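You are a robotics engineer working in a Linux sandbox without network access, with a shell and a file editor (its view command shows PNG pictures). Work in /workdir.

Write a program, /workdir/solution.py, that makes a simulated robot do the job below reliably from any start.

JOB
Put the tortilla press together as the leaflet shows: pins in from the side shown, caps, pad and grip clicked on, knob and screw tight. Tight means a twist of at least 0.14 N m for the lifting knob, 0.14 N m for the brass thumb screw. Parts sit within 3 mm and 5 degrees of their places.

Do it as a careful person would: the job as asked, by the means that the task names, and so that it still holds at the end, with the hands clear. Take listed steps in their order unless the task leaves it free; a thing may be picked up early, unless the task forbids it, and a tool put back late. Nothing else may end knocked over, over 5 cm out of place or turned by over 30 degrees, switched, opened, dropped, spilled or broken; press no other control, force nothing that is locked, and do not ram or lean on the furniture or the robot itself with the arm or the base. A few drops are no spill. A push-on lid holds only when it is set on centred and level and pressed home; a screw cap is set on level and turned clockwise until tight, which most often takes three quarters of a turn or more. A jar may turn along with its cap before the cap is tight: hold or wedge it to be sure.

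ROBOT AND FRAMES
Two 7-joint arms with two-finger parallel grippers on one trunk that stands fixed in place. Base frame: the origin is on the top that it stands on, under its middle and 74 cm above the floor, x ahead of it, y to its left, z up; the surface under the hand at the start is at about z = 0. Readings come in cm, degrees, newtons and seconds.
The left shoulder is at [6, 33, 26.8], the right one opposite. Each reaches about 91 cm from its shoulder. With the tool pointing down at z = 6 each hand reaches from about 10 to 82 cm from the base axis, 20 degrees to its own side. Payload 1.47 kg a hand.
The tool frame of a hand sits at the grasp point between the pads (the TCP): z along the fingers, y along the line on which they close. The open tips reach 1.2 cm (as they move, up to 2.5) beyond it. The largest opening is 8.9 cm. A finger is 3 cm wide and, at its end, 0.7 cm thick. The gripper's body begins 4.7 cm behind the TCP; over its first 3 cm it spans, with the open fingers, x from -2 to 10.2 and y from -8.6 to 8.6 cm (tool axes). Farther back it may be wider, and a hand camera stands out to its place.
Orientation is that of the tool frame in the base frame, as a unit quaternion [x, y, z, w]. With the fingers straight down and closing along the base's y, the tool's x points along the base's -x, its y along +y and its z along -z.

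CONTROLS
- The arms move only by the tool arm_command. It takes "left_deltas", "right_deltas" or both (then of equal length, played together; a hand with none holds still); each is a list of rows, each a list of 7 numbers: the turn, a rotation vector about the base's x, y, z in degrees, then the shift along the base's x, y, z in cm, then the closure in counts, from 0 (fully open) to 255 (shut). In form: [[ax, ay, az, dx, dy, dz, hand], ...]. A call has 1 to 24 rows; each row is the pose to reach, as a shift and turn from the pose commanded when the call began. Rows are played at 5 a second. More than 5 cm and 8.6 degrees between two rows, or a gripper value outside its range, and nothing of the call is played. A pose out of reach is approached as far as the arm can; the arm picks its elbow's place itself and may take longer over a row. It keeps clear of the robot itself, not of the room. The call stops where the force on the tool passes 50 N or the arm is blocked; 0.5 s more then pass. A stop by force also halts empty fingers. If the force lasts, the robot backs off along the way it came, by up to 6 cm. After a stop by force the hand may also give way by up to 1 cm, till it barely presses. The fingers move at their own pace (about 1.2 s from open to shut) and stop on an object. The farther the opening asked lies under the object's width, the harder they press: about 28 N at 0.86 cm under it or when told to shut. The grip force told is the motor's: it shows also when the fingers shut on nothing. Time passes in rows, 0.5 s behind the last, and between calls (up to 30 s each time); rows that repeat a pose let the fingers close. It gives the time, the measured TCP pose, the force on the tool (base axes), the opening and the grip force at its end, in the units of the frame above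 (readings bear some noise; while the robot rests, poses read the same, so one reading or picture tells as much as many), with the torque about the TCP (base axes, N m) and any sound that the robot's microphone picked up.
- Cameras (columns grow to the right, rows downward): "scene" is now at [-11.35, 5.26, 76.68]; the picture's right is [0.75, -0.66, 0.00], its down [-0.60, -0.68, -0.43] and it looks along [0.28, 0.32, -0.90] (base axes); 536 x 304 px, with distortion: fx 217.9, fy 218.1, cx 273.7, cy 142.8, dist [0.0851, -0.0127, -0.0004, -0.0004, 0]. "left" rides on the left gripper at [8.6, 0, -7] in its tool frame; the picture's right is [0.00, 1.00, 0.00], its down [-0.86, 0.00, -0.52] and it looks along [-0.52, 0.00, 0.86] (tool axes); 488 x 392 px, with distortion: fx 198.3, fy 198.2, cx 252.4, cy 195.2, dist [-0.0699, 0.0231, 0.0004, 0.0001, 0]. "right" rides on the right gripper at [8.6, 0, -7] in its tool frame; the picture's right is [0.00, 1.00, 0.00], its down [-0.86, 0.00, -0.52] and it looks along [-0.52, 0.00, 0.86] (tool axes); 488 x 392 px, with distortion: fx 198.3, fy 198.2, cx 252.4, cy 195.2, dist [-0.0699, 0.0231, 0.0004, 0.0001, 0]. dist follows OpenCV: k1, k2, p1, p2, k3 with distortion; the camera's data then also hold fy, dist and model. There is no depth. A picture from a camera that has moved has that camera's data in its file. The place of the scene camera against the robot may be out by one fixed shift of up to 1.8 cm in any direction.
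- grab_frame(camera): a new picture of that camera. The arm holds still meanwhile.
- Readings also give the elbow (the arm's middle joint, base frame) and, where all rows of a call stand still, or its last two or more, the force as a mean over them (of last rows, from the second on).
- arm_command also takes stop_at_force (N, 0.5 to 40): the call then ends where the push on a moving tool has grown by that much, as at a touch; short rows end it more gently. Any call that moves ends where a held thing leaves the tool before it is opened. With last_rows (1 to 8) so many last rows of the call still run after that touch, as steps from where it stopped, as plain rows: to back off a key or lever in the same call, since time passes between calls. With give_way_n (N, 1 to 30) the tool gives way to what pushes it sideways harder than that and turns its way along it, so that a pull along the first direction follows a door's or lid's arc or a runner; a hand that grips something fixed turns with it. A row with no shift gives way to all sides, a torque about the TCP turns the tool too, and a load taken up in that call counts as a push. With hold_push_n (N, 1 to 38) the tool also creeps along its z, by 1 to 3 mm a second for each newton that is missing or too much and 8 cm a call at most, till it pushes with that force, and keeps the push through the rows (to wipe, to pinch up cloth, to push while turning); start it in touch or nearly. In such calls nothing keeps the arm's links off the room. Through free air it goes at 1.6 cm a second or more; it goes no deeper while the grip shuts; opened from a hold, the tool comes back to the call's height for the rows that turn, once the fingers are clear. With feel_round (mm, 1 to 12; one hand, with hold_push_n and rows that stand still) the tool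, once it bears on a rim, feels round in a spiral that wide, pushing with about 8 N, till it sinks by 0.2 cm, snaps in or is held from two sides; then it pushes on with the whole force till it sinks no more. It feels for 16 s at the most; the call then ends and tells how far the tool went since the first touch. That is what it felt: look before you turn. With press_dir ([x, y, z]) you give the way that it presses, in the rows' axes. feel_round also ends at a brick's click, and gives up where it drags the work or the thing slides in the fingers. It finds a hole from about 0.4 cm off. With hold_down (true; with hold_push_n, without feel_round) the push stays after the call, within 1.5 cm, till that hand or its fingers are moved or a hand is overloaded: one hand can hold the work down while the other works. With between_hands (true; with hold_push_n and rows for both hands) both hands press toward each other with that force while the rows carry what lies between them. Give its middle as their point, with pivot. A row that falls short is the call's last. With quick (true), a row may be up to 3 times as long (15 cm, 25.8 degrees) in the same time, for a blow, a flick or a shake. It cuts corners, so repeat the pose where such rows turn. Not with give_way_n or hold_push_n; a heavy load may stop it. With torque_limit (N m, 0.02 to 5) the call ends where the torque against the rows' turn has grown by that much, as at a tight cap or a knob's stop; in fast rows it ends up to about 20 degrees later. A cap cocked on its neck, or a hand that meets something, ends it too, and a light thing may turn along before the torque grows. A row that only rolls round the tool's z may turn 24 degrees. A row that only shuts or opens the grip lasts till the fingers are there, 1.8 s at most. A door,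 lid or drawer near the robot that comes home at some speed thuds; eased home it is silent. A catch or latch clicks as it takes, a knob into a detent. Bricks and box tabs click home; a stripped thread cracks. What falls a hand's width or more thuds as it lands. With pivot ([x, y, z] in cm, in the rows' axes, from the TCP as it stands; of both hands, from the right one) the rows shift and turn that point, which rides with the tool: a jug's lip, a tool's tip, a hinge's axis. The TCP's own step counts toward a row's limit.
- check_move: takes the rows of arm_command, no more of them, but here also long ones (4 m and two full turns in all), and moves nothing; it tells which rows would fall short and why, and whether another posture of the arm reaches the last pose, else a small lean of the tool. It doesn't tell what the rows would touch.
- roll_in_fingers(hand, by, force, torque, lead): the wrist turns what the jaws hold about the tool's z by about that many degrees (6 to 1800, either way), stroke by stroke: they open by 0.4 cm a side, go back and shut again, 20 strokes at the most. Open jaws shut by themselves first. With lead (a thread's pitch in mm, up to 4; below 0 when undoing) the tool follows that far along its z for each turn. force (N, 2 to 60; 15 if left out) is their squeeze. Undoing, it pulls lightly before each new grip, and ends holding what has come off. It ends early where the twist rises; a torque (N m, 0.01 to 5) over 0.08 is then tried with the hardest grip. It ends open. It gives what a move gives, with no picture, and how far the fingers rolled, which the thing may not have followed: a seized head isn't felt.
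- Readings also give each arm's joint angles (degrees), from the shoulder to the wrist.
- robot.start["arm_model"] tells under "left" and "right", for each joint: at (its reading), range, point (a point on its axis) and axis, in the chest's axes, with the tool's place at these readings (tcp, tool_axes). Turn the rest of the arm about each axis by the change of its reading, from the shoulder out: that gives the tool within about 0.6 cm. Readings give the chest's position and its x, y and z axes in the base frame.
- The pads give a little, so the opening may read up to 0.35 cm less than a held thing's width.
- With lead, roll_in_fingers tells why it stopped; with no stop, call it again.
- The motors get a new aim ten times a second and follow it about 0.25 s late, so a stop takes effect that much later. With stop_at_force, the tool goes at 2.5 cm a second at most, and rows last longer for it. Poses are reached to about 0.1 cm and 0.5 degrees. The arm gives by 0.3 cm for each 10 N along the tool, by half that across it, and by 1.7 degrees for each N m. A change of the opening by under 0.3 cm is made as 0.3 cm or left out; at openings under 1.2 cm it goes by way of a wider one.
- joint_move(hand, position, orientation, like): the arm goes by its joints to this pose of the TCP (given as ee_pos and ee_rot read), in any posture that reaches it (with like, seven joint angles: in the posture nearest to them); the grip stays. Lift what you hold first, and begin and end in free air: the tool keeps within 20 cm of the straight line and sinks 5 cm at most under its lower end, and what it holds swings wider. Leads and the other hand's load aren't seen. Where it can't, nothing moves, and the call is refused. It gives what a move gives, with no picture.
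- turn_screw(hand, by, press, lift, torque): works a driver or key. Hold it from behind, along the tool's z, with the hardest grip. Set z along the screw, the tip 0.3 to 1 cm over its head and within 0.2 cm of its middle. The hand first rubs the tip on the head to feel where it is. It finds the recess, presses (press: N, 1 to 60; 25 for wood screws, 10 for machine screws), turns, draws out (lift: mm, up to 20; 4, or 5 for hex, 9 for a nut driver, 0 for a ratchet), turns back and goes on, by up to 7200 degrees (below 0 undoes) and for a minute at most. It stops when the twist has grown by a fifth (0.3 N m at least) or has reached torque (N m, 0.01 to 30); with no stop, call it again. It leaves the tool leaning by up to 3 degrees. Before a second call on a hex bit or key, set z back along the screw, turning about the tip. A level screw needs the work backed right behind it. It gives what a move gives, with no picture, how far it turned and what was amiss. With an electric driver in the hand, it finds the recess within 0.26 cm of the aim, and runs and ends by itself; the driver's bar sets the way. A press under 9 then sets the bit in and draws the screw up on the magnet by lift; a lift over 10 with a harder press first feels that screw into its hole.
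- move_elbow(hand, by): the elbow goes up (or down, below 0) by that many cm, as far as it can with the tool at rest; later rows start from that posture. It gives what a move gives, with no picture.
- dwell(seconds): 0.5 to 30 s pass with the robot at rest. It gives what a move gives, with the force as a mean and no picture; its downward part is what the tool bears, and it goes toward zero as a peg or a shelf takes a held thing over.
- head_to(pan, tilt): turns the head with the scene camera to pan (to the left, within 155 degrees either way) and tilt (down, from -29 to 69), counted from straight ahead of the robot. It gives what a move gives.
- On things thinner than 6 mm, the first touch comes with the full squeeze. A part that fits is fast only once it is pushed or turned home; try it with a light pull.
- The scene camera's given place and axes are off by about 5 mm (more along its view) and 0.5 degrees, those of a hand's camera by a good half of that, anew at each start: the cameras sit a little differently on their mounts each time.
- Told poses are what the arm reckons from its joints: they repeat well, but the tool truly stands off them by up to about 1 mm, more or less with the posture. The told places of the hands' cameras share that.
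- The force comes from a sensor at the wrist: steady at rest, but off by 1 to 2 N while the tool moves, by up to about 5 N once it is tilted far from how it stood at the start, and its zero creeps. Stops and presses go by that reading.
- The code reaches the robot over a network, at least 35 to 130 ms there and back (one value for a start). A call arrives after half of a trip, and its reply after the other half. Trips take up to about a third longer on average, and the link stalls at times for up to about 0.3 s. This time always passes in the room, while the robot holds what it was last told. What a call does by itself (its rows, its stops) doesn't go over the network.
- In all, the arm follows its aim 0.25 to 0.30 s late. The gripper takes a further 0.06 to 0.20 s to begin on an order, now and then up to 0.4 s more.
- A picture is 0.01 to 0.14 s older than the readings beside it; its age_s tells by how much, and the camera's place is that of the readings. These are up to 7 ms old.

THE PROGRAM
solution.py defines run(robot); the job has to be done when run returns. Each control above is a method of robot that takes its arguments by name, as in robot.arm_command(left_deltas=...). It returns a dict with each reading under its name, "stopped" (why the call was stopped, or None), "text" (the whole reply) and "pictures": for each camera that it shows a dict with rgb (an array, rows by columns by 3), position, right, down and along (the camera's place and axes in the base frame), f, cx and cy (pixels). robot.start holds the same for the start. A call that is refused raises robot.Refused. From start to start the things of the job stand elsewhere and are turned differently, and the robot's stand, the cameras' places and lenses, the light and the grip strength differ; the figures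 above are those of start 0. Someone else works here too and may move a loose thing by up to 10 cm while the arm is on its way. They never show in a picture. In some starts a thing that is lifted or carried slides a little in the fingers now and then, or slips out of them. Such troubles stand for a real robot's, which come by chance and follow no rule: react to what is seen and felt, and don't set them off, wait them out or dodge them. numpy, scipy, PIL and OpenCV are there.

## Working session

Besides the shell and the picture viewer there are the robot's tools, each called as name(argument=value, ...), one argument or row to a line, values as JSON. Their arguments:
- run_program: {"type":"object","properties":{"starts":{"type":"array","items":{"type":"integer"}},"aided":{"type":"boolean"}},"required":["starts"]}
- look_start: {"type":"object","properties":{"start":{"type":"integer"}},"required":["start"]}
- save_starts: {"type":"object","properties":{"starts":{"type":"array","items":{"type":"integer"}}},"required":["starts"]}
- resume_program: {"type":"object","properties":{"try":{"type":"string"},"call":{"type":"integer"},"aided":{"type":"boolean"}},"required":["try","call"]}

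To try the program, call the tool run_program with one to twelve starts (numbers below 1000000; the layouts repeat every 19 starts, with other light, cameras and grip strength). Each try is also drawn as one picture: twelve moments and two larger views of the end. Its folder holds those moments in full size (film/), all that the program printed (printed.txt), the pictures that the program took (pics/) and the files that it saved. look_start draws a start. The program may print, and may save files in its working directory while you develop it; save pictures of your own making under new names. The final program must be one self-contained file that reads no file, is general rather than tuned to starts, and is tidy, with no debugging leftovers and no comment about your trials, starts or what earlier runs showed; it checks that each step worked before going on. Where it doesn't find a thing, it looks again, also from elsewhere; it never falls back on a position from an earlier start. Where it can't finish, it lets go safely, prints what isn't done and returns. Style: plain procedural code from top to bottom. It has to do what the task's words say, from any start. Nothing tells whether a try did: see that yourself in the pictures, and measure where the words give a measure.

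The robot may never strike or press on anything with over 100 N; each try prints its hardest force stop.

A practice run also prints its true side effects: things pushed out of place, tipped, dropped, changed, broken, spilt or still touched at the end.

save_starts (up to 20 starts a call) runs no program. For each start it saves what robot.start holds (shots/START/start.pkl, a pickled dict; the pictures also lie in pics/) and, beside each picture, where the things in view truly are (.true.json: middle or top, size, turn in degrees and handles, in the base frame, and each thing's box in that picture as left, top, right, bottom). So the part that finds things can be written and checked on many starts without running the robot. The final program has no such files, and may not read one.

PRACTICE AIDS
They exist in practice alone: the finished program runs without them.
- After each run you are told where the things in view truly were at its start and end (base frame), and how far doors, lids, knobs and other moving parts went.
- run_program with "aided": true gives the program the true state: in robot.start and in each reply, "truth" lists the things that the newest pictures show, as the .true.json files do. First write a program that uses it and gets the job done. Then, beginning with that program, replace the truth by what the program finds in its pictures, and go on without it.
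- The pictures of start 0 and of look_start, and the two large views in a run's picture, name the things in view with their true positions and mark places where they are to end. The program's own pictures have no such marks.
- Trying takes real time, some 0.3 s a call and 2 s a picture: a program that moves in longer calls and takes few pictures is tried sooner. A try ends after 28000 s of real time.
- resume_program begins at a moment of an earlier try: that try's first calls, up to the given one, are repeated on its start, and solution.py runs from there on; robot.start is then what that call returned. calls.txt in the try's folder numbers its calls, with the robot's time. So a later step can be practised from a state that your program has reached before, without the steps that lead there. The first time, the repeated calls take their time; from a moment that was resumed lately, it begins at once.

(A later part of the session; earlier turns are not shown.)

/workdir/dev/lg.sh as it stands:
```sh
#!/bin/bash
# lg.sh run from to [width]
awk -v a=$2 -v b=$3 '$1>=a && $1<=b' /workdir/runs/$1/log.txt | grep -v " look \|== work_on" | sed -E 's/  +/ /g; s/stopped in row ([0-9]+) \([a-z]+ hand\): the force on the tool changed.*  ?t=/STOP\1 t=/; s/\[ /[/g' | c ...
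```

run_program(
  starts=[62,63,68,69,70,71,74,75,76,77,78,79],
  aided=true,
)

```text
start 62: the program ran to its end; ended at 1196 s after 537 calls; force stops 0; side effects: none; picture: runs/044_start62/film.png
truly, at the start (base frame, cm): press base middle [35.5, 47.5, 2.4], turned 180.0 degrees; press liner middle [43.0, 73.4, 1.2], turned -90.0 degrees; top plate middle [10.6, 63.7, 1.6], turned -65.0 degrees; press lever middle [34.6, 30.4, 3.3], turned -87.0 degrees; hinge pin middle [24.9, 20.6, 2.1], turned -177.0 degrees; hinge pin middle [29.9, 20.8, 2.1], turned -177.0 degrees; pin cap middle [25.4, 13.5, 1.6], turned -177.0 degrees; pin cap middle [30.4, 13.8, 1.6], turned -177.0 degrees; lever pad middle [22.7, 44.9, 0.7], turned 9.0 degrees; lifting knob middle [35.8, 18.8, 2.3], turned 94.0 degrees; brass thumb screw middle [52.0, 16.9, 1.3], turned -136.0 degrees; lever grip middle [41.9, 24.2, 1.9], turned -87.0 degrees; sausage slice middle [35.5, 7.3, 1.5], turned -90.0 degrees; sausage slice middle [42.0, 7.3, 1.5], turned -82.0 degrees; cheese cube middle [35.5, 1.3, 1.7], turned -90.0 degrees; cheese cube middle [42.0, 1.3, 1.7], turned -82.0 degrees
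truly, at the end (base frame, cm): press base middle [35.5, 47.6, 2.4], turned -180.0 degrees; press liner middle [34.1, 47.7, 3.4], turned -180.0 degrees; top plate middle [35.6, 46.2, 4.0], turned -180.0 degrees; press lever middle [35.6, 48.1, 4.9], turned -180.0 degrees; hinge pin middle [35.9, 57.3, 3.5], turned 90.0 degrees; hinge pin middle [36.0, 38.1, 3.5], turned 90.0 degrees; pin cap middle [31.7, 57.3, 3.6], turned 90.0 degrees; pin cap middle [31.7, 38.1, 3.6], turned 90.0 degrees; lever pad middle [35.6, 47.7, 5.4], turned 10.0 degrees; lifting knob middle [40.5, 50.0, 5.2], turned 179.0 degrees; brass thumb screw middle [30.5, 49.9, 4.8], turned -114.0 degrees; lever grip middle [35.6, 40.8, 6.8], turned -180.0 degrees; narrow tasting plate middle [39.0, -36.2, 0.4], turned -90.0 degrees; skewer leaflet middle [63.4, -17.0, 13.3], turned -90.0 degrees; skewer stand middle [37.5, -17.0, 1.5], turned -90.0 degrees; steel pick middle [22.3, -21.0, 5.8], turned -90.0 degrees
[153 271] pad: the pad is not where it was
[173 304] pad: the pad is not where it was
[193 338] pad: the pad is not where it was
[213 372] pad: the pad is not where it was
[233 405] pad: the pad is not where it was
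[537 1196] The press is put together.
[537 1196] cpu 129

start 63: the program ran to its end; ended at 1141 s after 489 calls; force stops 0; side effects: none; picture: runs/044_start63/film.png
truly, at the start (base frame, cm): press base middle [34.6, 30.3, 2.4], turned -93.0 degrees; press liner middle [41.2, 53.5, 1.2], turned 20.0 degrees; top plate middle [13.1, 52.6, 1.6], turned -100.0 degrees; press lever middle [35.3, 11.7, 3.3], turned -88.0 degrees; hinge pin middle [25.4, 2.0, 2.1], turned -178.0 degrees; hinge pin middle [30.4, 2.2, 2.1], turned -178.0 degrees; pin cap middle [25.7, -5.0, 1.6], turned -178.0 degrees; pin cap middle [30.7, -4.9, 1.6], turned -178.0 degrees; lever pad middle [49.2, 18.1, 0.7], turned 160.0 degrees; lifting knob middle [13.1, 10.5, 1.5], turned -124.0 degrees; brass thumb screw middle [34.8, 3.8, 2.1], turned -4.0 degrees; lever grip middle [42.5, 5.3, 1.9], turned -88.0 degrees; parts board middle [36.8, 4.2, 2.6], turned -88.0 degrees; rubber pad middle [21.3, 50.0, 0.1], turned -86.0 degrees; sausage slice middle [42.0, -12.7, 1.5], turned -82.0 degrees; sausage slice middle [35.5, -12.7, 1.5], turned -90.0 degrees
truly, at the end (base frame, cm): press base middle [34.6, 30.3, 2.4], turned -94.0 degrees; press liner middle [34.5, 28.9, 3.4], turned -94.0 degrees; top plate middle [36.0, 30.3, 4.0], turned -94.0 degrees; press lever middle [34.2, 30.3, 4.9], turned -93.0 degrees; hinge pin middle [25.0, 31.3, 3.5], turned 177.0 degrees; pin cap middle [24.7, 27.1, 3.5], turned 177.0 degrees; lever pad middle [34.5, 30.4, 5.4], turned 112.0 degrees; lifting knob middle [32.7, 35.5, 5.2], turned -34.0 degrees; brass thumb screw middle [32.0, 25.6, 4.8], turned -3.0 degrees; lever grip middle [41.4, 29.9, 6.8], turned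 -93.0 degrees; skewer leaflet middle [63.4, -37.0, 13.3], turned -90.0 degrees; skewer stand middle [37.5, -37.0, 1.5], turned -90.0 degrees; cheese cube middle [42.0, -18.7, 1.7], turned -82.0 degrees; steel pick middle [22.3, -37.0, 5.8], turned -90.0 degrees; steel pick middle [22.3, -33.0, 5.8], turned -90.0 degrees; steel pick middle [22.3, -41.0, 5.8], turned -90.0 degrees
[104 181] back pin: the back pin does not go home
[489 1141] The press is put together.
[489 1141] cpu 116

start 68: the program ran to its end; ended at 1246 s after 531 calls; force stops 0; side effects: none; picture: runs/044_start68/film.png
truly, at the start (base frame, cm): press base middle [25.5, 18.3, 2.4], turned -102.0 degrees; press liner middle [41.3, 41.6, 1.2], turned -66.0 degrees; top plate middle [20.8, 39.9, 1.6], turned 2.0 degrees; press lever middle [35.0, 2.5, 3.3], turned -85.0 degrees; hinge pin middle [25.7, -7.8, 2.1], turned -175.0 degrees; hinge pin middle [30.7, -7.3, 2.1], turned -175.0 degrees; pin cap middle [26.5, -14.8, 1.6], turned -175.0 degrees; pin cap middle [31.4, -14.3, 1.6], turned -175.0 degrees; lever pad middle [50.1, -3.9, 1.5], turned -179.0 degrees; lifting knob middle [20.2, -24.9, 1.5], turned 137.0 degrees; brass thumb screw middle [43.1, -17.4, 1.2], turned 11.0 degrees; lever grip middle [42.6, -3.5, 1.9], turned -85.0 degrees; sausage slice middle [35.5, -22.7, 1.5], turned -90.0 degrees; sausage slice middle [42.0, -22.7, 1.5], turned -82.0 degrees; sausage slice middle [29.0, -22.7, 1.5], turned -98.0 degrees; cheese cube middle [35.5, -28.7, 1.7], turned -90.0 degrees
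truly, at the end (base frame, cm): press base middle [31.7, 17.5, 2.4], turned -102.0 degrees; press liner middle [31.5, 16.0, 3.4], turned -102.0 degrees; top plate middle [33.1, 17.3, 4.0], turned -103.0 degrees; press lever middle [31.2, 17.6, 4.9], turned -102.0 degrees; hinge pin middle [22.3, 19.9, 3.5], turned 169.0 degrees; hinge pin middle [41.1, 16.0, 3.5], turned 168.0 degrees; pin cap middle [21.4, 15.8, 3.6], turned 168.0 degrees; pin cap middle [40.2, 11.8, 3.5], turned 168.0 degrees; lever pad middle [31.6, 17.6, 5.4], turned 70.0 degrees; lifting knob middle [30.6, 23.0, 5.2], turned 61.0 degrees; brass thumb screw middle [28.4, 13.2, 4.8], turned -119.0 degrees; lever grip middle [38.4, 16.1, 6.8], turned -102.0 degrees; skewer leaflet middle [63.4, -47.0, 13.3], turned -90.0 degrees; cheese cube middle [42.0, -28.7, 1.7], turned -82.0 degrees; cheese cube middle [35.5, -28.7, 1.7], turned -90.0 degrees; sausage slice middle [42.0, -22.7, 1.5], turned -82.0 degrees
[249 596] screw: the screw has slipped out of the fingers
[289 671] screw: the screw is not on its seat
[531 1246] The press is put together.
[531 1246] cpu 129

start 69: the program ran to its end; ended at 1076 s after 458 calls; force stops 1, the hardest at 50 N; side effects: none; picture: runs/044_start69/film.png
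truly, at the start (base frame, cm): press base middle [17.2, 59.1, 2.4], turned 169.0 degrees; press liner middle [40.8, 76.3, 1.2], turned -84.0 degrees; top plate middle [18.7, 86.7, 1.6], turned 110.0 degrees; press lever middle [32.7, 41.5, 3.3], turned -90.0 degrees; hinge pin middle [22.5, 32.2, 2.1], turned -180.0 degrees; hinge pin middle [27.5, 32.2, 2.1], turned -180.0 degrees; pin cap middle [22.6, 25.1, 1.6], turned 180.0 degrees; pin cap middle [27.6, 25.1, 1.6], turned 180.0 degrees; lever pad middle [11.9, 42.7, 0.7], turned -22.0 degrees; lifting knob middle [39.5, 53.5, 1.5], turned 119.0 degrees; brass thumb screw middle [21.9, 18.7, 1.3], turned 163.0 degrees; lever grip middle [39.7, 34.9, 1.9], turned -90.0 degrees; cheese cube middle [35.5, 11.3, 1.7], turned -90.0 degrees; cheese cube middle [42.0, 11.3, 1.7], turned -82.0 degrees; cheese cube middle [29.0, 11.3, 1.7], turned -98.0 degrees; sausage slice middle [35.5, 17.3, 1.5], turned -90.0 degrees
truly, at the end (base frame, cm): press base middle [18.0, 62.5, 2.4], turned 168.0 degrees; press liner middle [16.8, 62.7, 3.4], turned 168.0 degrees; top plate middle [17.8, 61.0, 4.0], turned 168.0 degrees; press lever middle [18.1, 62.9, 4.9], turned 169.0 degrees; hinge pin middle [20.4, 71.8, 3.5], turned -102.0 degrees; hinge pin middle [16.5, 53.0, 3.5], turned -102.0 degrees; pin cap middle [16.2, 72.7, 3.5], turned -102.0 degrees; lever pad middle [18.1, 62.5, 5.4], turned -21.0 degrees; lifting knob middle [23.5, 63.6, 5.2], turned 174.0 degrees; brass thumb screw middle [13.7, 65.7, 4.8], turned 112.0 degrees; lever grip middle [16.7, 55.7, 6.8], turned 169.0 degrees; rubber pad middle [23.7, 81.3, 0.1], turned -87.0 degrees; narrow tasting plate middle [39.0, -26.2, 0.4], turned -90.0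 degrees; skewer leaflet middle [63.4, -7.0, 13.3], turned -90.0 degrees; ranch pot middle [21.5, -24.0, 2.0], turned -90.0 degrees
[458 1076] The press is put together.
[458 1076] cpu 108

start 70: the program ran to its end; ended at 1071 s after 445 calls; force stops 0; side effects: none; picture: runs/044_start70/film.png
truly, at the start (base frame, cm): press base middle [32.2, 28.7, 2.4], turned -79.0 degrees; press liner middle [41.6, 52.1, 1.2], turned -107.0 degrees; top plate middle [15.6, 51.5, 1.6], turned 91.0 degrees; press lever middle [33.5, 12.3, 3.3], turned -91.0 degrees; hinge pin middle [23.2, 3.0, 2.1], turned 179.0 degrees; hinge pin middle [28.2, 3.0, 2.1], turned 179.0 degrees; pin cap middle [23.2, -4.0, 1.6], turned 179.0 degrees; pin cap middle [28.2, -4.1, 1.6], turned 179.0 degrees; lever pad middle [6.4, -10.7, 0.7], turned -144.0 degrees; lifting knob middle [13.2, 0.0, 1.5], turned -79.0 degrees; brass thumb screw middle [50.5, 7.2, 1.3], turned -146.0 degrees; lever grip middle [40.4, 5.5, 1.9], turned -91.0 degrees; parts board middle [34.6, 4.8, 2.6], turned -91.0 degrees; sausage slice middle [42.0, -12.7, 1.5], turned -82.0 degrees; sausage slice middle [35.5, -12.7, 1.5], turned -90.0 degrees; press leaflet middle [63.4, 27.5, 13.3], turned -90.0 degrees
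truly, at the end (base frame, cm): press base middle [38.8, 27.2, 2.4], turned -78.0 degrees; press liner middle [39.1, 25.7, 3.4], turned -79.0 degrees; top plate middle [40.2, 27.5, 4.0], turned -79.0 degrees; press lever middle [38.4, 27.1, 4.9], turned -78.0 degrees; hinge pin middle [29.3, 25.7, 3.5], turned -168.0 degrees; pin cap middle [30.1, 21.5, 3.5], turned 8.0 degrees; lever pad middle [38.8, 27.2, 5.4], turned -66.0 degrees; lifting knob middle [35.7, 31.7, 5.2], turned -13.0 degrees; brass thumb screw middle [37.6, 21.9, 4.8], turned 43.0 degrees; lever grip middle [45.5, 28.5, 6.8], turned -78.0 degrees; skewer leaflet middle [63.4, -37.0, 13.3], turned -90.0 degrees; skewer stand middle [37.5, -37.0, 1.5], turned -90.0 degrees; cheese cube middle [42.0, -18.7, 1.7], turned -82.0 degrees; steel pick middle [22.3, -33.0, 5.8], turned -90.0 degrees; steel pick middle [22.3, -37.0, 5.8], turned -90.0 degrees; steel pick middle [22.3, -41.0, 5.8], turned -90.0 degrees
[24 66] liner: the base is not where it was
[445 1071] The press is put together.
[445 1071] cpu 97

start 71: the program ran to its end; ended at 1035 s after 427 calls; force stops 0; side effects: none; picture: runs/044_start71/film.png
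truly, at the start (base frame, cm): press base middle [20.2, 59.0, 2.4], turned -74.0 degrees; press liner middle [42.7, 83.2, 1.2], turned -99.0 degrees; top plate middle [15.3, 83.5, 1.6], turned 125.0 degrees; press lever middle [33.7, 41.9, 3.3], turned -86.0 degrees; hinge pin middle [24.2, 31.9, 2.1], turned -176.0 degrees; hinge pin middle [29.2, 32.2, 2.1], turned -176.0 degrees; pin cap middle [24.8, 24.9, 1.6], turned -176.0 degrees; pin cap middle [29.8, 25.2, 1.6], turned -176.0 degrees; lever pad middle [9.1, 18.3, 0.7], turned -137.0 degrees; lifting knob middle [40.4, 66.7, 1.5], turned 74.0 degrees; brass thumb screw middle [16.7, 29.5, 1.3], turned 176.0 degrees; lever grip middle [41.1, 35.7, 1.9], turned -86.0 degrees; skewer leaflet middle [63.4, -7.0, 13.3], turned -90.0 degrees; cheese cube middle [42.0, 11.3, 1.7], turned -82.0 degrees; skewer stand middle [37.5, -7.0, 1.5], turned -90.0 degrees; cheese cube middle [35.5, 11.3, 1.7], turned -90.0 degrees
truly, at the end (base frame, cm): press base middle [20.2, 59.0, 2.4], turned -74.0 degrees; top plate middle [21.6, 59.3, 4.0], turned -74.0 degrees; press lever middle [19.8, 58.9, 4.9], turned -74.0 degrees; hinge pin middle [10.8, 56.8, 3.5], turned -165.0 degrees; hinge pin middle [29.3, 62.0, 3.6], turned -164.0 degrees; pin cap middle [11.9, 52.7, 3.5], turned -164.0 degrees; lever pad middle [20.1, 58.9, 5.4], turned 4.0 degrees; lifting knob middle [16.6, 63.1, 5.2], turned -180.0 degrees; brass thumb screw middle [19.4, 53.5, 4.8], turned -96.0 degrees; lever grip middle [26.8, 60.8, 6.8], turned -74.0 degrees; rubber pad middle [19.8, 78.9, 0.1], turned -104.0 degrees; narrow tasting plate middle [39.0, -26.2, 0.4], turned -90.0 degrees; skewer leaflet middle [63.4, -7.0, 13.3], turned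 -90.0 degrees; ranch pot middle [21.5, -24.0, 2.0], turned -90.0 degrees
[427 1035] The press is put together.
[427 1035] cpu 92

start 74: the program ran to its end; ended at 1127 s after 492 calls; force stops 0; side effects: none; picture: runs/044_start74/film.png
truly, at the start (base frame, cm): press base middle [24.0, 48.0, 2.4], turned -104.0 degrees; press liner middle [42.7, 70.6, 1.2], turned -97.0 degrees; top plate middle [21.3, 73.4, 1.6], turned 12.0 degrees; press lever middle [34.7, 32.0, 3.3], turned -94.0 degrees; hinge pin middle [24.0, 23.3, 2.1], turned 176.0 degrees; hinge pin middle [28.9, 23.0, 2.1], turned 176.0 degrees; pin cap middle [23.6, 16.3, 1.6], turned 176.0 degrees; pin cap middle [28.6, 15.9, 1.6], turned 176.0 degrees; lever pad middle [14.8, 29.5, 0.7], turned -68.0 degrees; lifting knob middle [7.2, 17.1, 1.5], turned 71.0 degrees; brass thumb screw middle [50.5, 20.7, 0.9], turned 67.0 degrees; lever grip middle [41.2, 24.9, 1.9], turned -94.0 degrees; sausage slice middle [35.5, 7.3, 1.5], turned -90.0 degrees; sausage slice middle [42.0, 7.3, 1.5], turned -82.0 degrees; cheese cube middle [35.5, 1.3, 1.7], turned -90.0 degrees; cheese cube middle [42.0, 1.3, 1.7], turned -82.0 degrees
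truly, at the end (base frame, cm): press base middle [32.0, 49.2, 2.4], turned -103.0 degrees; press liner middle [31.7, 47.8, 3.4], turned -103.0 degrees; top plate middle [33.4, 48.9, 4.0], turned -103.0 degrees; press lever middle [31.6, 49.3, 4.9], turned -103.0 degrees; hinge pin middle [22.7, 51.7, 3.5], turned 167.0 degrees; hinge pin middle [41.4, 47.5, 3.5], turned 168.0 degrees; pin cap middle [21.8, 47.5, 3.5], turned 167.0 degrees; pin cap middle [40.5, 43.4, 3.6], turned 168.0 degrees; lever pad middle [31.9, 49.3, 5.4], turned -19.0 degrees; lifting knob middle [31.0, 54.6, 5.2], turned -125.0 degrees; brass thumb screw middle [28.6, 44.9, 4.8], turned 172.0 degrees; lever grip middle [38.7, 47.7, 6.8], turned -103.0 degrees; narrow tasting plate middle [39.0, -36.2, 0.4], turned -90.0 degrees; skewer leaflet middle [63.4, -17.0, 13.3], turned -90.0 degrees; rubber pad middle [22.3, 68.4, 0.1], turned -93.0 degrees; skewer stand middle [37.5, -17.0, 1.5], turned -90.0 degrees
[199 352] pad: the pad is not on its seat
[492 1127] The press is put together.
[492 1127] cpu 106

start 75: the program ran to its end; ended at 1159 s after 462 calls; force stops 0; side effects: none; picture: runs/044_start75/film.png
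truly, at the start (base frame, cm): press base middle [33.9, 28.7, 2.4], turned -78.0 degrees; press liner middle [40.9, 53.4, 1.2], turned -90.0 degrees; top plate middle [20.0, 51.2, 1.6], turned -88.0 degrees; press lever middle [35.0, 11.0, 3.3], turned -88.0 degrees; hinge pin middle [25.2, 1.2, 2.1], turned -178.0 degrees; hinge pin middle [30.2, 1.4, 2.1], turned -178.0 degrees; pin cap middle [25.6, -5.8, 1.6], turned -178.0 degrees; pin cap middle [30.6, -5.6, 1.6], turned -178.0 degrees; lever pad middle [4.5, 6.5, 0.7], turned 77.0 degrees; lifting knob middle [44.7, -3.9, 2.3], turned 128.0 degrees; brass thumb screw middle [17.8, 9.9, 1.3], turned -14.0 degrees; lever grip middle [42.2, 4.6, 1.9], turned -88.0 degrees; sausage slice middle [42.0, -12.7, 1.5], turned -82.0 degrees; parts board middle [36.6, 3.5, 2.6], turned -88.0 degrees; sausage slice middle [35.5, -12.7, 1.5], turned -90.0 degrees; cheese cube middle [42.0, -18.7, 1.7], turned -82.0 degrees
truly, at the end (base frame, cm): press base middle [35.6, 29.6, 2.4], turned -78.0 degrees; press liner middle [35.8, 28.1, 3.4], turned -78.0 degrees; top plate middle [37.0, 29.8, 4.0], turned -79.0 degrees; press lever middle [35.2, 29.4, 4.9], turned -78.0 degrees; hinge pin middle [26.1, 28.0, 3.5], turned -168.0 degrees; pin cap middle [26.9, 23.9, 3.5], turned -168.0 degrees; lever pad middle [35.5, 29.5, 5.4], turned -44.0 degrees; lifting knob middle [32.4, 34.0, 5.2], turned 133.0 degrees; brass thumb screw middle [34.4, 24.2, 4.8], turned 35.0 degrees; lever grip middle [42.3, 30.9, 6.8], turned -78.0 degrees; skewer leaflet middle [63.4, -37.0, 13.3], turned -90.0 degrees; skewer stand middle [37.5, -37.0, 1.5], turned -90.0 degrees; cheese cube middle [42.0, -18.7, 1.7], turned -82.0 degrees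; steel pick middle [22.3, -33.0, 5.8], turned -90.0 degrees; steel pick middle [22.3, -37.0, 5.8], turned -90.0 degrees; steel pick middle [22.3, -41.0, 5.8], turned -90.0 degrees
[462 1159] The press is put together.
[462 1159] cpu 104

start 76: the program ran to its end; ended at 1041 s after 447 calls; force stops 0; side effects: none; picture: runs/044_start76/film.png
truly, at the start (base frame, cm): press base middle [36.5, 37.1, 2.4], turned -92.0 degrees; press liner middle [38.5, 62.0, 1.2], turned -91.0 degrees; top plate middle [8.0, 56.4, 1.6], turned -99.0 degrees; press lever middle [25.1, 22.0, 3.3], turned -96.0 degrees; hinge pin middle [14.0, 13.7, 2.1], turned 174.0 degrees; hinge pin middle [19.0, 13.2, 2.1], turned 174.0 degrees; pin cap middle [13.4, 6.6, 1.6], turned 174.0 degrees; pin cap middle [18.4, 6.1, 1.6], turned 174.0 degrees; lever pad middle [51.8, 4.6, 0.7], turned -106.0 degrees; lifting knob middle [46.7, 9.8, 1.5], turned -9.0 degrees; brass thumb screw middle [23.5, 9.2, 2.1], turned 122.0 degrees; lever grip middle [31.4, 14.6, 1.9], turned -96.0 degrees; sausage slice middle [42.0, -2.7, 1.5], turned -82.0 degrees; cheese cube middle [42.0, -8.7, 1.7], turned -82.0 degrees; sausage slice middle [35.5, -2.7, 1.5], turned -90.0 degrees; cheese cube middle [35.5, -8.7, 1.7], turned -90.0 degrees
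truly, at the end (base frame, cm): press base middle [36.5, 37.1, 2.4], turned -91.0 degrees; press liner middle [36.4, 35.6, 3.4], turned -91.0 degrees; top plate middle [37.8, 37.1, 4.0], turned -91.0 degrees; press lever middle [36.0, 37.1, 4.9], turned -91.0 degrees; hinge pin middle [26.9, 37.7, 3.5], turned 178.0 degrees; pin cap middle [26.7, 33.5, 3.5], turned 178.0 degrees; pin cap middle [45.9, 33.0, 3.6], turned 179.0 degrees; lever pad middle [36.4, 37.1, 5.4], turned -66.0 degrees; lifting knob middle [34.3, 42.1, 5.2], turned -146.0 degrees; brass thumb screw middle [34.1, 32.1, 4.8], turned 165.0 degrees; lever grip middle [43.3, 37.0, 6.8], turned -91.0 degrees; skewer leaflet middle [63.4, -27.0, 13.3], turned -90.0 degrees; skewer stand middle [37.5, -27.0, 1.5], turned -90.0 degrees; narrow tasting plate middle [39.0, -46.2, 0.4], turned -90.0 degrees; steel pick middle [22.3, -31.0, 5.8], turned -90.0 degrees; steel pick middle [22.3, -27.0, 5.8], turned -90.0 degrees
[447 1041] The press is put together.
[447 1041] cpu 84

start 77: the program ran to its end; ended at 1137 s after 508 calls; force stops 0; side effects: none; picture: runs/044_start77/film.png
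truly, at the start (base frame, cm): press base middle [30.2, 26.7, 2.4], turned -85.0 degrees; press liner middle [40.4, 49.4, 1.2], turned -92.0 degrees; top plate middle [19.5, 47.5, 1.6], turned 9.0 degrees; press lever middle [28.8, 10.9, 3.3], turned -93.0 degrees; hinge pin middle [18.1, 2.2, 2.1], turned 177.0 degrees; hinge pin middle [23.1, 1.9, 2.1], turned 177.0 degrees; pin cap middle [17.7, -4.9, 1.6], turned 177.0 degrees; pin cap middle [22.7, -5.2, 1.6], turned 177.0 degrees; lever pad middle [47.5, 19.0, 0.7], turned -90.0 degrees; lifting knob middle [48.2, -0.8, 1.5], turned 64.0 degrees; brass thumb screw middle [28.3, -4.5, 2.1], turned 139.0 degrees; lever grip middle [35.3, 3.8, 1.9], turned -93.0 degrees; sausage slice middle [42.0, -12.7, 1.5], turned -82.0 degrees; sausage slice middle [35.5, -12.7, 1.5], turned -90.0 degrees; cheese cube middle [42.0, -18.7, 1.7], turned -82.0 degrees; press leaflet middle [62.8, 25.3, 13.3], turned -91.0 degrees
truly, at the end (base frame, cm): press base middle [33.6, 26.7, 2.4], turned -93.0 degrees; press liner middle [33.5, 25.2, 3.4], turned -94.0 degrees; top plate middle [35.0, 26.6, 4.0], turned -94.0 degrees; press lever middle [33.1, 26.7, 4.9], turned -94.0 degrees; hinge pin middle [24.0, 27.7, 3.5], turned 177.0 degrees; pin cap middle [23.7, 23.4, 3.5], turned 177.0 degrees; pin cap middle [42.9, 22.3, 3.6], turned -177.0 degrees; lever pad middle [33.5, 26.7, 5.4], turned -150.0 degrees; lifting knob middle [31.6, 31.9, 5.2], turned 129.0 degrees; brass thumb screw middle [30.9, 21.9, 4.8], turned -116.0 degrees; lever grip middle [40.4, 26.2, 6.8], turned -94.0 degrees; skewer leaflet middle [63.4, -37.0, 13.3], turned -90.0 degrees; skewer stand middle [37.5, -37.0, 1.5], turned -90.0 degrees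; cheese cube middle [42.0, -18.7, 1.7], turned -82.0 degrees; steel pick middle [22.3, -33.0, 5.8], turned -90.0 degrees; steel pick middle [22.3, -37.0, 5.8], turned -90.0 degrees
[258 572] screw: the screw is not where it was
[508 1137] The press is put together.
[508 1137] cpu 104

start 78: the program ran to its end; ended at 1120 s after 473 calls; force stops 1, the hardest at 50 N; side effects: none; picture: runs/044_start78/film.png
truly, at the start (base frame, cm): press base middle [27.3, 28.8, 2.4], turned 102.0 degrees; press liner middle [39.7, 51.9, 1.2], turned -97.0 degrees; top plate middle [15.4, 52.4, 1.6], turned 141.0 degrees; press lever middle [36.3, 12.0, 3.3], turned -89.0 degrees; hinge pin middle [26.2, 2.6, 2.1], turned -179.0 degrees; hinge pin middle [31.2, 2.6, 2.1], turned -179.0 degrees; pin cap middle [26.4, -4.5, 1.6], turned -179.0 degrees; pin cap middle [31.4, -4.4, 1.6], turned -179.0 degrees; lever pad middle [52.4, -10.4, 0.7], turned 86.0 degrees; lifting knob middle [19.1, 8.4, 1.5], turned 16.0 degrees; brass thumb screw middle [45.0, 28.5, 1.3], turned -1.0 degrees; lever grip middle [43.3, 5.5, 1.9], turned -89.0 degrees; parts board middle [37.6, 4.6, 2.6], turned -89.0 degrees; sausage slice middle [42.0, -12.7, 1.5], turned -82.0 degrees; rubber pad middle [21.9, 47.9, 0.1], turned -80.0 degrees; press leaflet middle [63.4, 27.5, 13.3], turned -90.0 degrees
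truly, at the end (base frame, cm): press base middle [36.0, 37.1, 2.4], turned 118.0 degrees; press liner middle [35.2, 38.2, 3.4], turned 118.0 degrees; top plate middle [34.8, 36.4, 4.0], turned 118.0 degrees; press lever middle [36.4, 37.3, 4.9], turned 118.0 degrees; hinge pin middle [44.7, 41.2, 3.5], turned -152.0 degrees; hinge pin middle [27.8, 32.2, 3.5], turned -153.0 degrees; pin cap middle [42.8, 44.9, 3.5], turned -152.0 degrees; lever pad middle [36.1, 37.1, 5.4], turned 112.0 degrees; lifting knob middle [40.4, 33.7, 5.2], turned 100.0 degrees; brass thumb screw middle [35.7, 42.6, 4.8], turned 63.0 degrees; lever grip middle [29.9, 33.9, 6.8], turned 118.0 degrees; skewer leaflet middle [63.4, -37.0, 13.3], turned -90.0 degrees; skewer stand middle [37.5, -37.0, 1.5], turned -90.0 degrees; cheese cube middle [42.0, -18.7, 1.7], turned -82.0 degrees; steel pick middle [22.3, -37.0, 5.8], turned -90.0 degrees; steel pick middle [22.3, -33.0, 5.8], turned -90.0 degrees
[398 983] grip: the grip is not where it was
[473 1120] The press is put together.
[473 1120] cpu 109

start 79: the program ran to its end; ended at 1036 s after 425 calls; force stops 0; side effects: none; picture: runs/044_start79/film.png
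truly, at the start (base frame, cm): press base middle [31.9, 35.1, 2.4], turned -92.0 degrees; press liner middle [36.9, 62.3, 1.2], turned -12.0 degrees; top plate middle [8.8, 59.1, 1.6], turned 180.0 degrees; press lever middle [35.2, 21.0, 3.3], turned -93.0 degrees; hinge pin middle [24.6, 12.1, 2.1], turned 178.0 degrees; hinge pin middle [29.6, 11.9, 2.1], turned 178.0 degrees; pin cap middle [24.4, 5.0, 1.6], turned 177.0 degrees; pin cap middle [29.4, 4.8, 1.6], turned 177.0 degrees; lever pad middle [13.6, 4.2, 0.7], turned -77.0 degrees; lifting knob middle [48.3, 28.8, 1.5], turned 11.0 degrees; brass thumb screw middle [16.2, 12.5, 1.3], turned 133.0 degrees; lever grip middle [41.8, 14.0, 1.9], turned -93.0 degrees; press leaflet middle [63.4, 37.5, 13.3], turned -90.0 degrees; sausage slice middle [42.0, -2.7, 1.5], turned -82.0 degrees; sausage slice middle [35.5, -2.7, 1.5], turned -90.0 degrees; parts board middle [36.1, 13.4, 2.6], turned -93.0 degrees
truly, at the end (base frame, cm): press base middle [31.8, 35.1, 2.4], turned -91.0 degrees; press liner middle [31.8, 33.6, 3.4], turned -91.0 degrees; top plate middle [33.3, 35.1, 4.0], turned -92.0 degrees; press lever middle [31.4, 35.2, 4.9], turned -92.0 degrees; hinge pin middle [22.2, 35.7, 3.5], turned 179.0 degrees; hinge pin middle [41.5, 35.3, 3.5], turned 179.0 degrees; pin cap middle [22.1, 31.5, 3.5], turned 179.0 degrees; pin cap middle [41.3, 31.0, 3.5], turned 178.0 degrees; lever pad middle [31.8, 35.1, 5.4], turned 3.0 degrees; lifting knob middle [29.8, 40.2, 5.2], turned 135.0 degrees; brass thumb screw middle [29.5, 30.2, 4.8], turned 142.0 degrees; lever grip middle [38.7, 35.0, 6.8], turned -92.0 degrees; skewer leaflet middle [63.4, -27.0, 13.3], turned -90.0 degrees; skewer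 stand middle [37.5, -27.0, 1.5], turned -90.0 degrees; narrow tasting plate middle [39.0, -46.2, 0.4], turned -90.0 degrees; steel pick middle [22.3, -31.0, 5.8], turned -90.0 degrees
[425 1036] The press is put together.
[425 1036] cpu 75
```

```bash
cd /workdir; dev/lg.sh 044_start62 0 260 200 | grep -i "pad" | cut -c1-200 | head -50
```

```text
 23 34.3 search pad mark 1.89 [22.98 44.9 0. ] x-1.0 z[0. -0. 1.] ERR [0.28 -0. 0. ] tilt 0/0 cpu 2.6
 145 257.4 search pad mark 1.87 [22.7 44.84 -0.06] x-3.1 z[-0. -0. 1.] ERR [0. -0.06 -0.06] tilt 0/0 cpu 2.0
 145 257.4 fetch pad
 151 269.3 loose pad mark 1.60 [22.75 44.9 -0.06] x-3.1 z[-0. -0. 1.] ERR [0.05 -0. -0.06] tilt 0/0
 153 270.6 LOSE pad is not where it was marks 0.32
 153 270.6 PRINT pad: the pad is not where it was
 153 270.6 find pad
 161 282.3 search pad mark 1.69 [22.79 44.87 -0.07] x-1.9 z[0. 0. 1.] ERR [0.09 -0.03 -0.07] tilt 0/0 cpu 2.8
 167 292.8 search pad mark 1.91 [22.71 44.83 -0.08] x2.7 z[-0. -0. 1.] ERR [0.01 -0.07 -0.08] tilt 0/0 cpu 2.7
 167 292.8 fetch pad
 171 303.0 loose pad mark 1.55 [22.73 44.89 -0.08] x2.8 z[-0. -0. 1.] ERR [0.03 -0.01 -0.08] tilt 0/0
 173 304.4 LOSE pad is not where it was marks 0.34
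 173 304.4 PRINT pad: the pad is not where it was
 173 304.4 find pad
 181 316.1 search pad mark 1.67 [22.79 44.85 -0.06] x1.8 z[0. 0. 1.] ERR [0.09 -0.05 -0.06] tilt 0/0 cpu 2.6
 187 326.5 search pad mark 1.90 [22.7 44.83 -0.07] x3.8 z[-0. -0. 1.] ERR [-0. -0.07 -0.07] tilt 0/0 cpu 3.0
 187 326.5 fetch pad
 191 337.0 loose pad mark 1.58 [22.73 44.89 -0.07] x3.8 z[-0. -0. 1.] ERR [0.03 -0.01 -0.07] tilt 0/0
 193 338.3 LOSE pad is not where it was marks 0.31
 193 338.3 PRINT pad: the pad is not where it was
 193 338.3 find pad
 201 349.9 search pad mark 1.66 [22.8 44.87 -0.06] x3.0 z[0. 0. 1.] ERR [0.1 -0.03 -0.06] tilt 0/0 cpu 2.7
 207 360.4 search pad mark 1.88 [22.7 44.84 -0.07] x-5.4 z[-0. -0. 1.] ERR [-0. -0.06 -0.07] tilt 0/0 cpu 3.1
 207 360.4 fetch pad
 211 371.0 loose pad mark 1.56 [22.75 44.88 -0.07] x-4.4 z[-0. -0. 1.] ERR [0.05 -0.02 -0.07] tilt 0/0
 213 372.3 LOSE pad is not where it was marks 0.34
 213 372.3 PRINT pad: the pad is not where it was
 213 372.3 find pad
 221 384.1 search pad mark 1.63 [22.8 44.9 -0.06] x-9.7 z[0. 0. 1.] ERR [0.1 -0. -0.06] tilt 0/0 cpu 2.0
 227 393.9 search pad mark 1.89 [22.71 44.85 -0.08] x2.9 z[-0. -0. 1.] ERR [0.01 -0.05 -0.08] tilt 0/0 cpu 2.8
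 227 393.9 fetch pad
 231 404.1 loose pad mark 1.64 [22.73 44.86 -0.08] x4.6 z[-0. -0. 1.] ERR [0.03 -0.04 -0.08] tilt 0/0
 233 405.4 LOSE pad is not where it was marks 0.31
 233 405.4 PRINT pad: the pad is not where it was
 233 405.4 find pad
 241 417.1 search pad mark 1.78 [22.81 44.92 -0.06] x-9.8 z[0. 0. 1.] ERR [0.11 0.02 -0.06] tilt 0/0 cpu 1.8
 247 426.7 search pad mark 1.89 [22.71 44.84 -0.07] x-2.2 z[0. -0. 1.] ERR [0.01 -0.06 -0.07] tilt 0/0 cpu 2.5
 247 426.7 fetch pad
 251 436.6 loose pad mark 1.61 [22.71 44.89 -0.08] x-2.2 z[-0. -0. 1.] ERR [0.01 -0.01 -0.08] tilt 0/0
 253 437.9 loose pad mark 1.33 [22.7 44.88 -0.07] x-2.6 z[0. -0. 1.] ERR [-0. -0.02 -0.07] tilt 0/0
 256 442.4 closed on pad gap 2.39 at [23.22 45.2 3.04] x30.0 z[-0.22 -0.14 -0.96]
 257 443.8 deliver pad
```

```bash
cd /workdir; for s in 69 78; do n=$(grep -n "50 N\|passed 50\|force on the tool" runs/044_start$s/log.txt | head -1 | cut -d: -f1); echo == $s $n; grep -n "force" runs/044_start$s/log.txt | cut -c1-260 | head -5; done; grep -h "leant\|hardest" runs/044_*/printed.txt | head
```

```text
== 69 254
254: 199  359.4   . arm_c l [18.15, 62.52, 8.68] F [1.  1.3 1.2] gap 0.0 stopped in row 9 (left hand): the force on the tool changed by as much  t=361.8
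255: 200  361.8   . arm_c l [18.15, 62.55, 8.68] F [0.8 1.3 1.3] gap 0.0 stopped in row 4 (left hand): the force on the tool changed by as much  t=363.1
260: 204  366.1   . arm_c l [18.2, 62.61, 8.56] F [0.6 0.6 1.7] gap 0.0 stopped in row 2 (left hand): the force on the tool passed its limit a ['heard: snap'] t=367.2
296: 225  397.7     . arm_c l [23.49, 63.77, 8.35] F [1.1 1.2 0.1] gap 2.8 stopped in row 7 (left hand): the force on the tool changed by as much  t=400.2
413: 323  848.2     . arm_c l [18.68, 65.08, 8.92] F [1.8 1.4 0.9] gap 1.4 stopped in row 8 (left hand): the force on the tool changed by as much  t=850.5
== 78 252
252: 203  373.2   . arm_c l [35.95, 37.12, 8.64] F [ 0.  -0.3  0.8] gap 0.0 stopped in row 10 (left hand): the force on the tool changed by as muc  t=375.8
253: 204  375.8   . arm_c l [35.95, 37.08, 8.64] F [-0.2 -0.3  0.9] gap 0.0 stopped in row 3 (left hand): the force on the tool changed by as much  t=377.0
258: 208  380.0   . arm_c l [36.03, 37.08, 8.5] F [-0.2 -0.6  0.8] gap 0.0 stopped in row 2 (left hand): the force on the tool passed its limit a ['heard: snap'] t=381.0
295: 231  418.8     . arm_c l [40.2, 33.57, 8.04] F [0.5 0.  0.4] gap 2.76 stopped in row 10 (left hand): the force on the tool changed by as muc  t=421.9
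296: 232  421.9     . arm_c l [40.2, 33.57, 8.04] F [0.5 0.1 0.4] gap 2.76 stopped in row 3 (left hand): the force on the tool changed by as much  t=423.2
```

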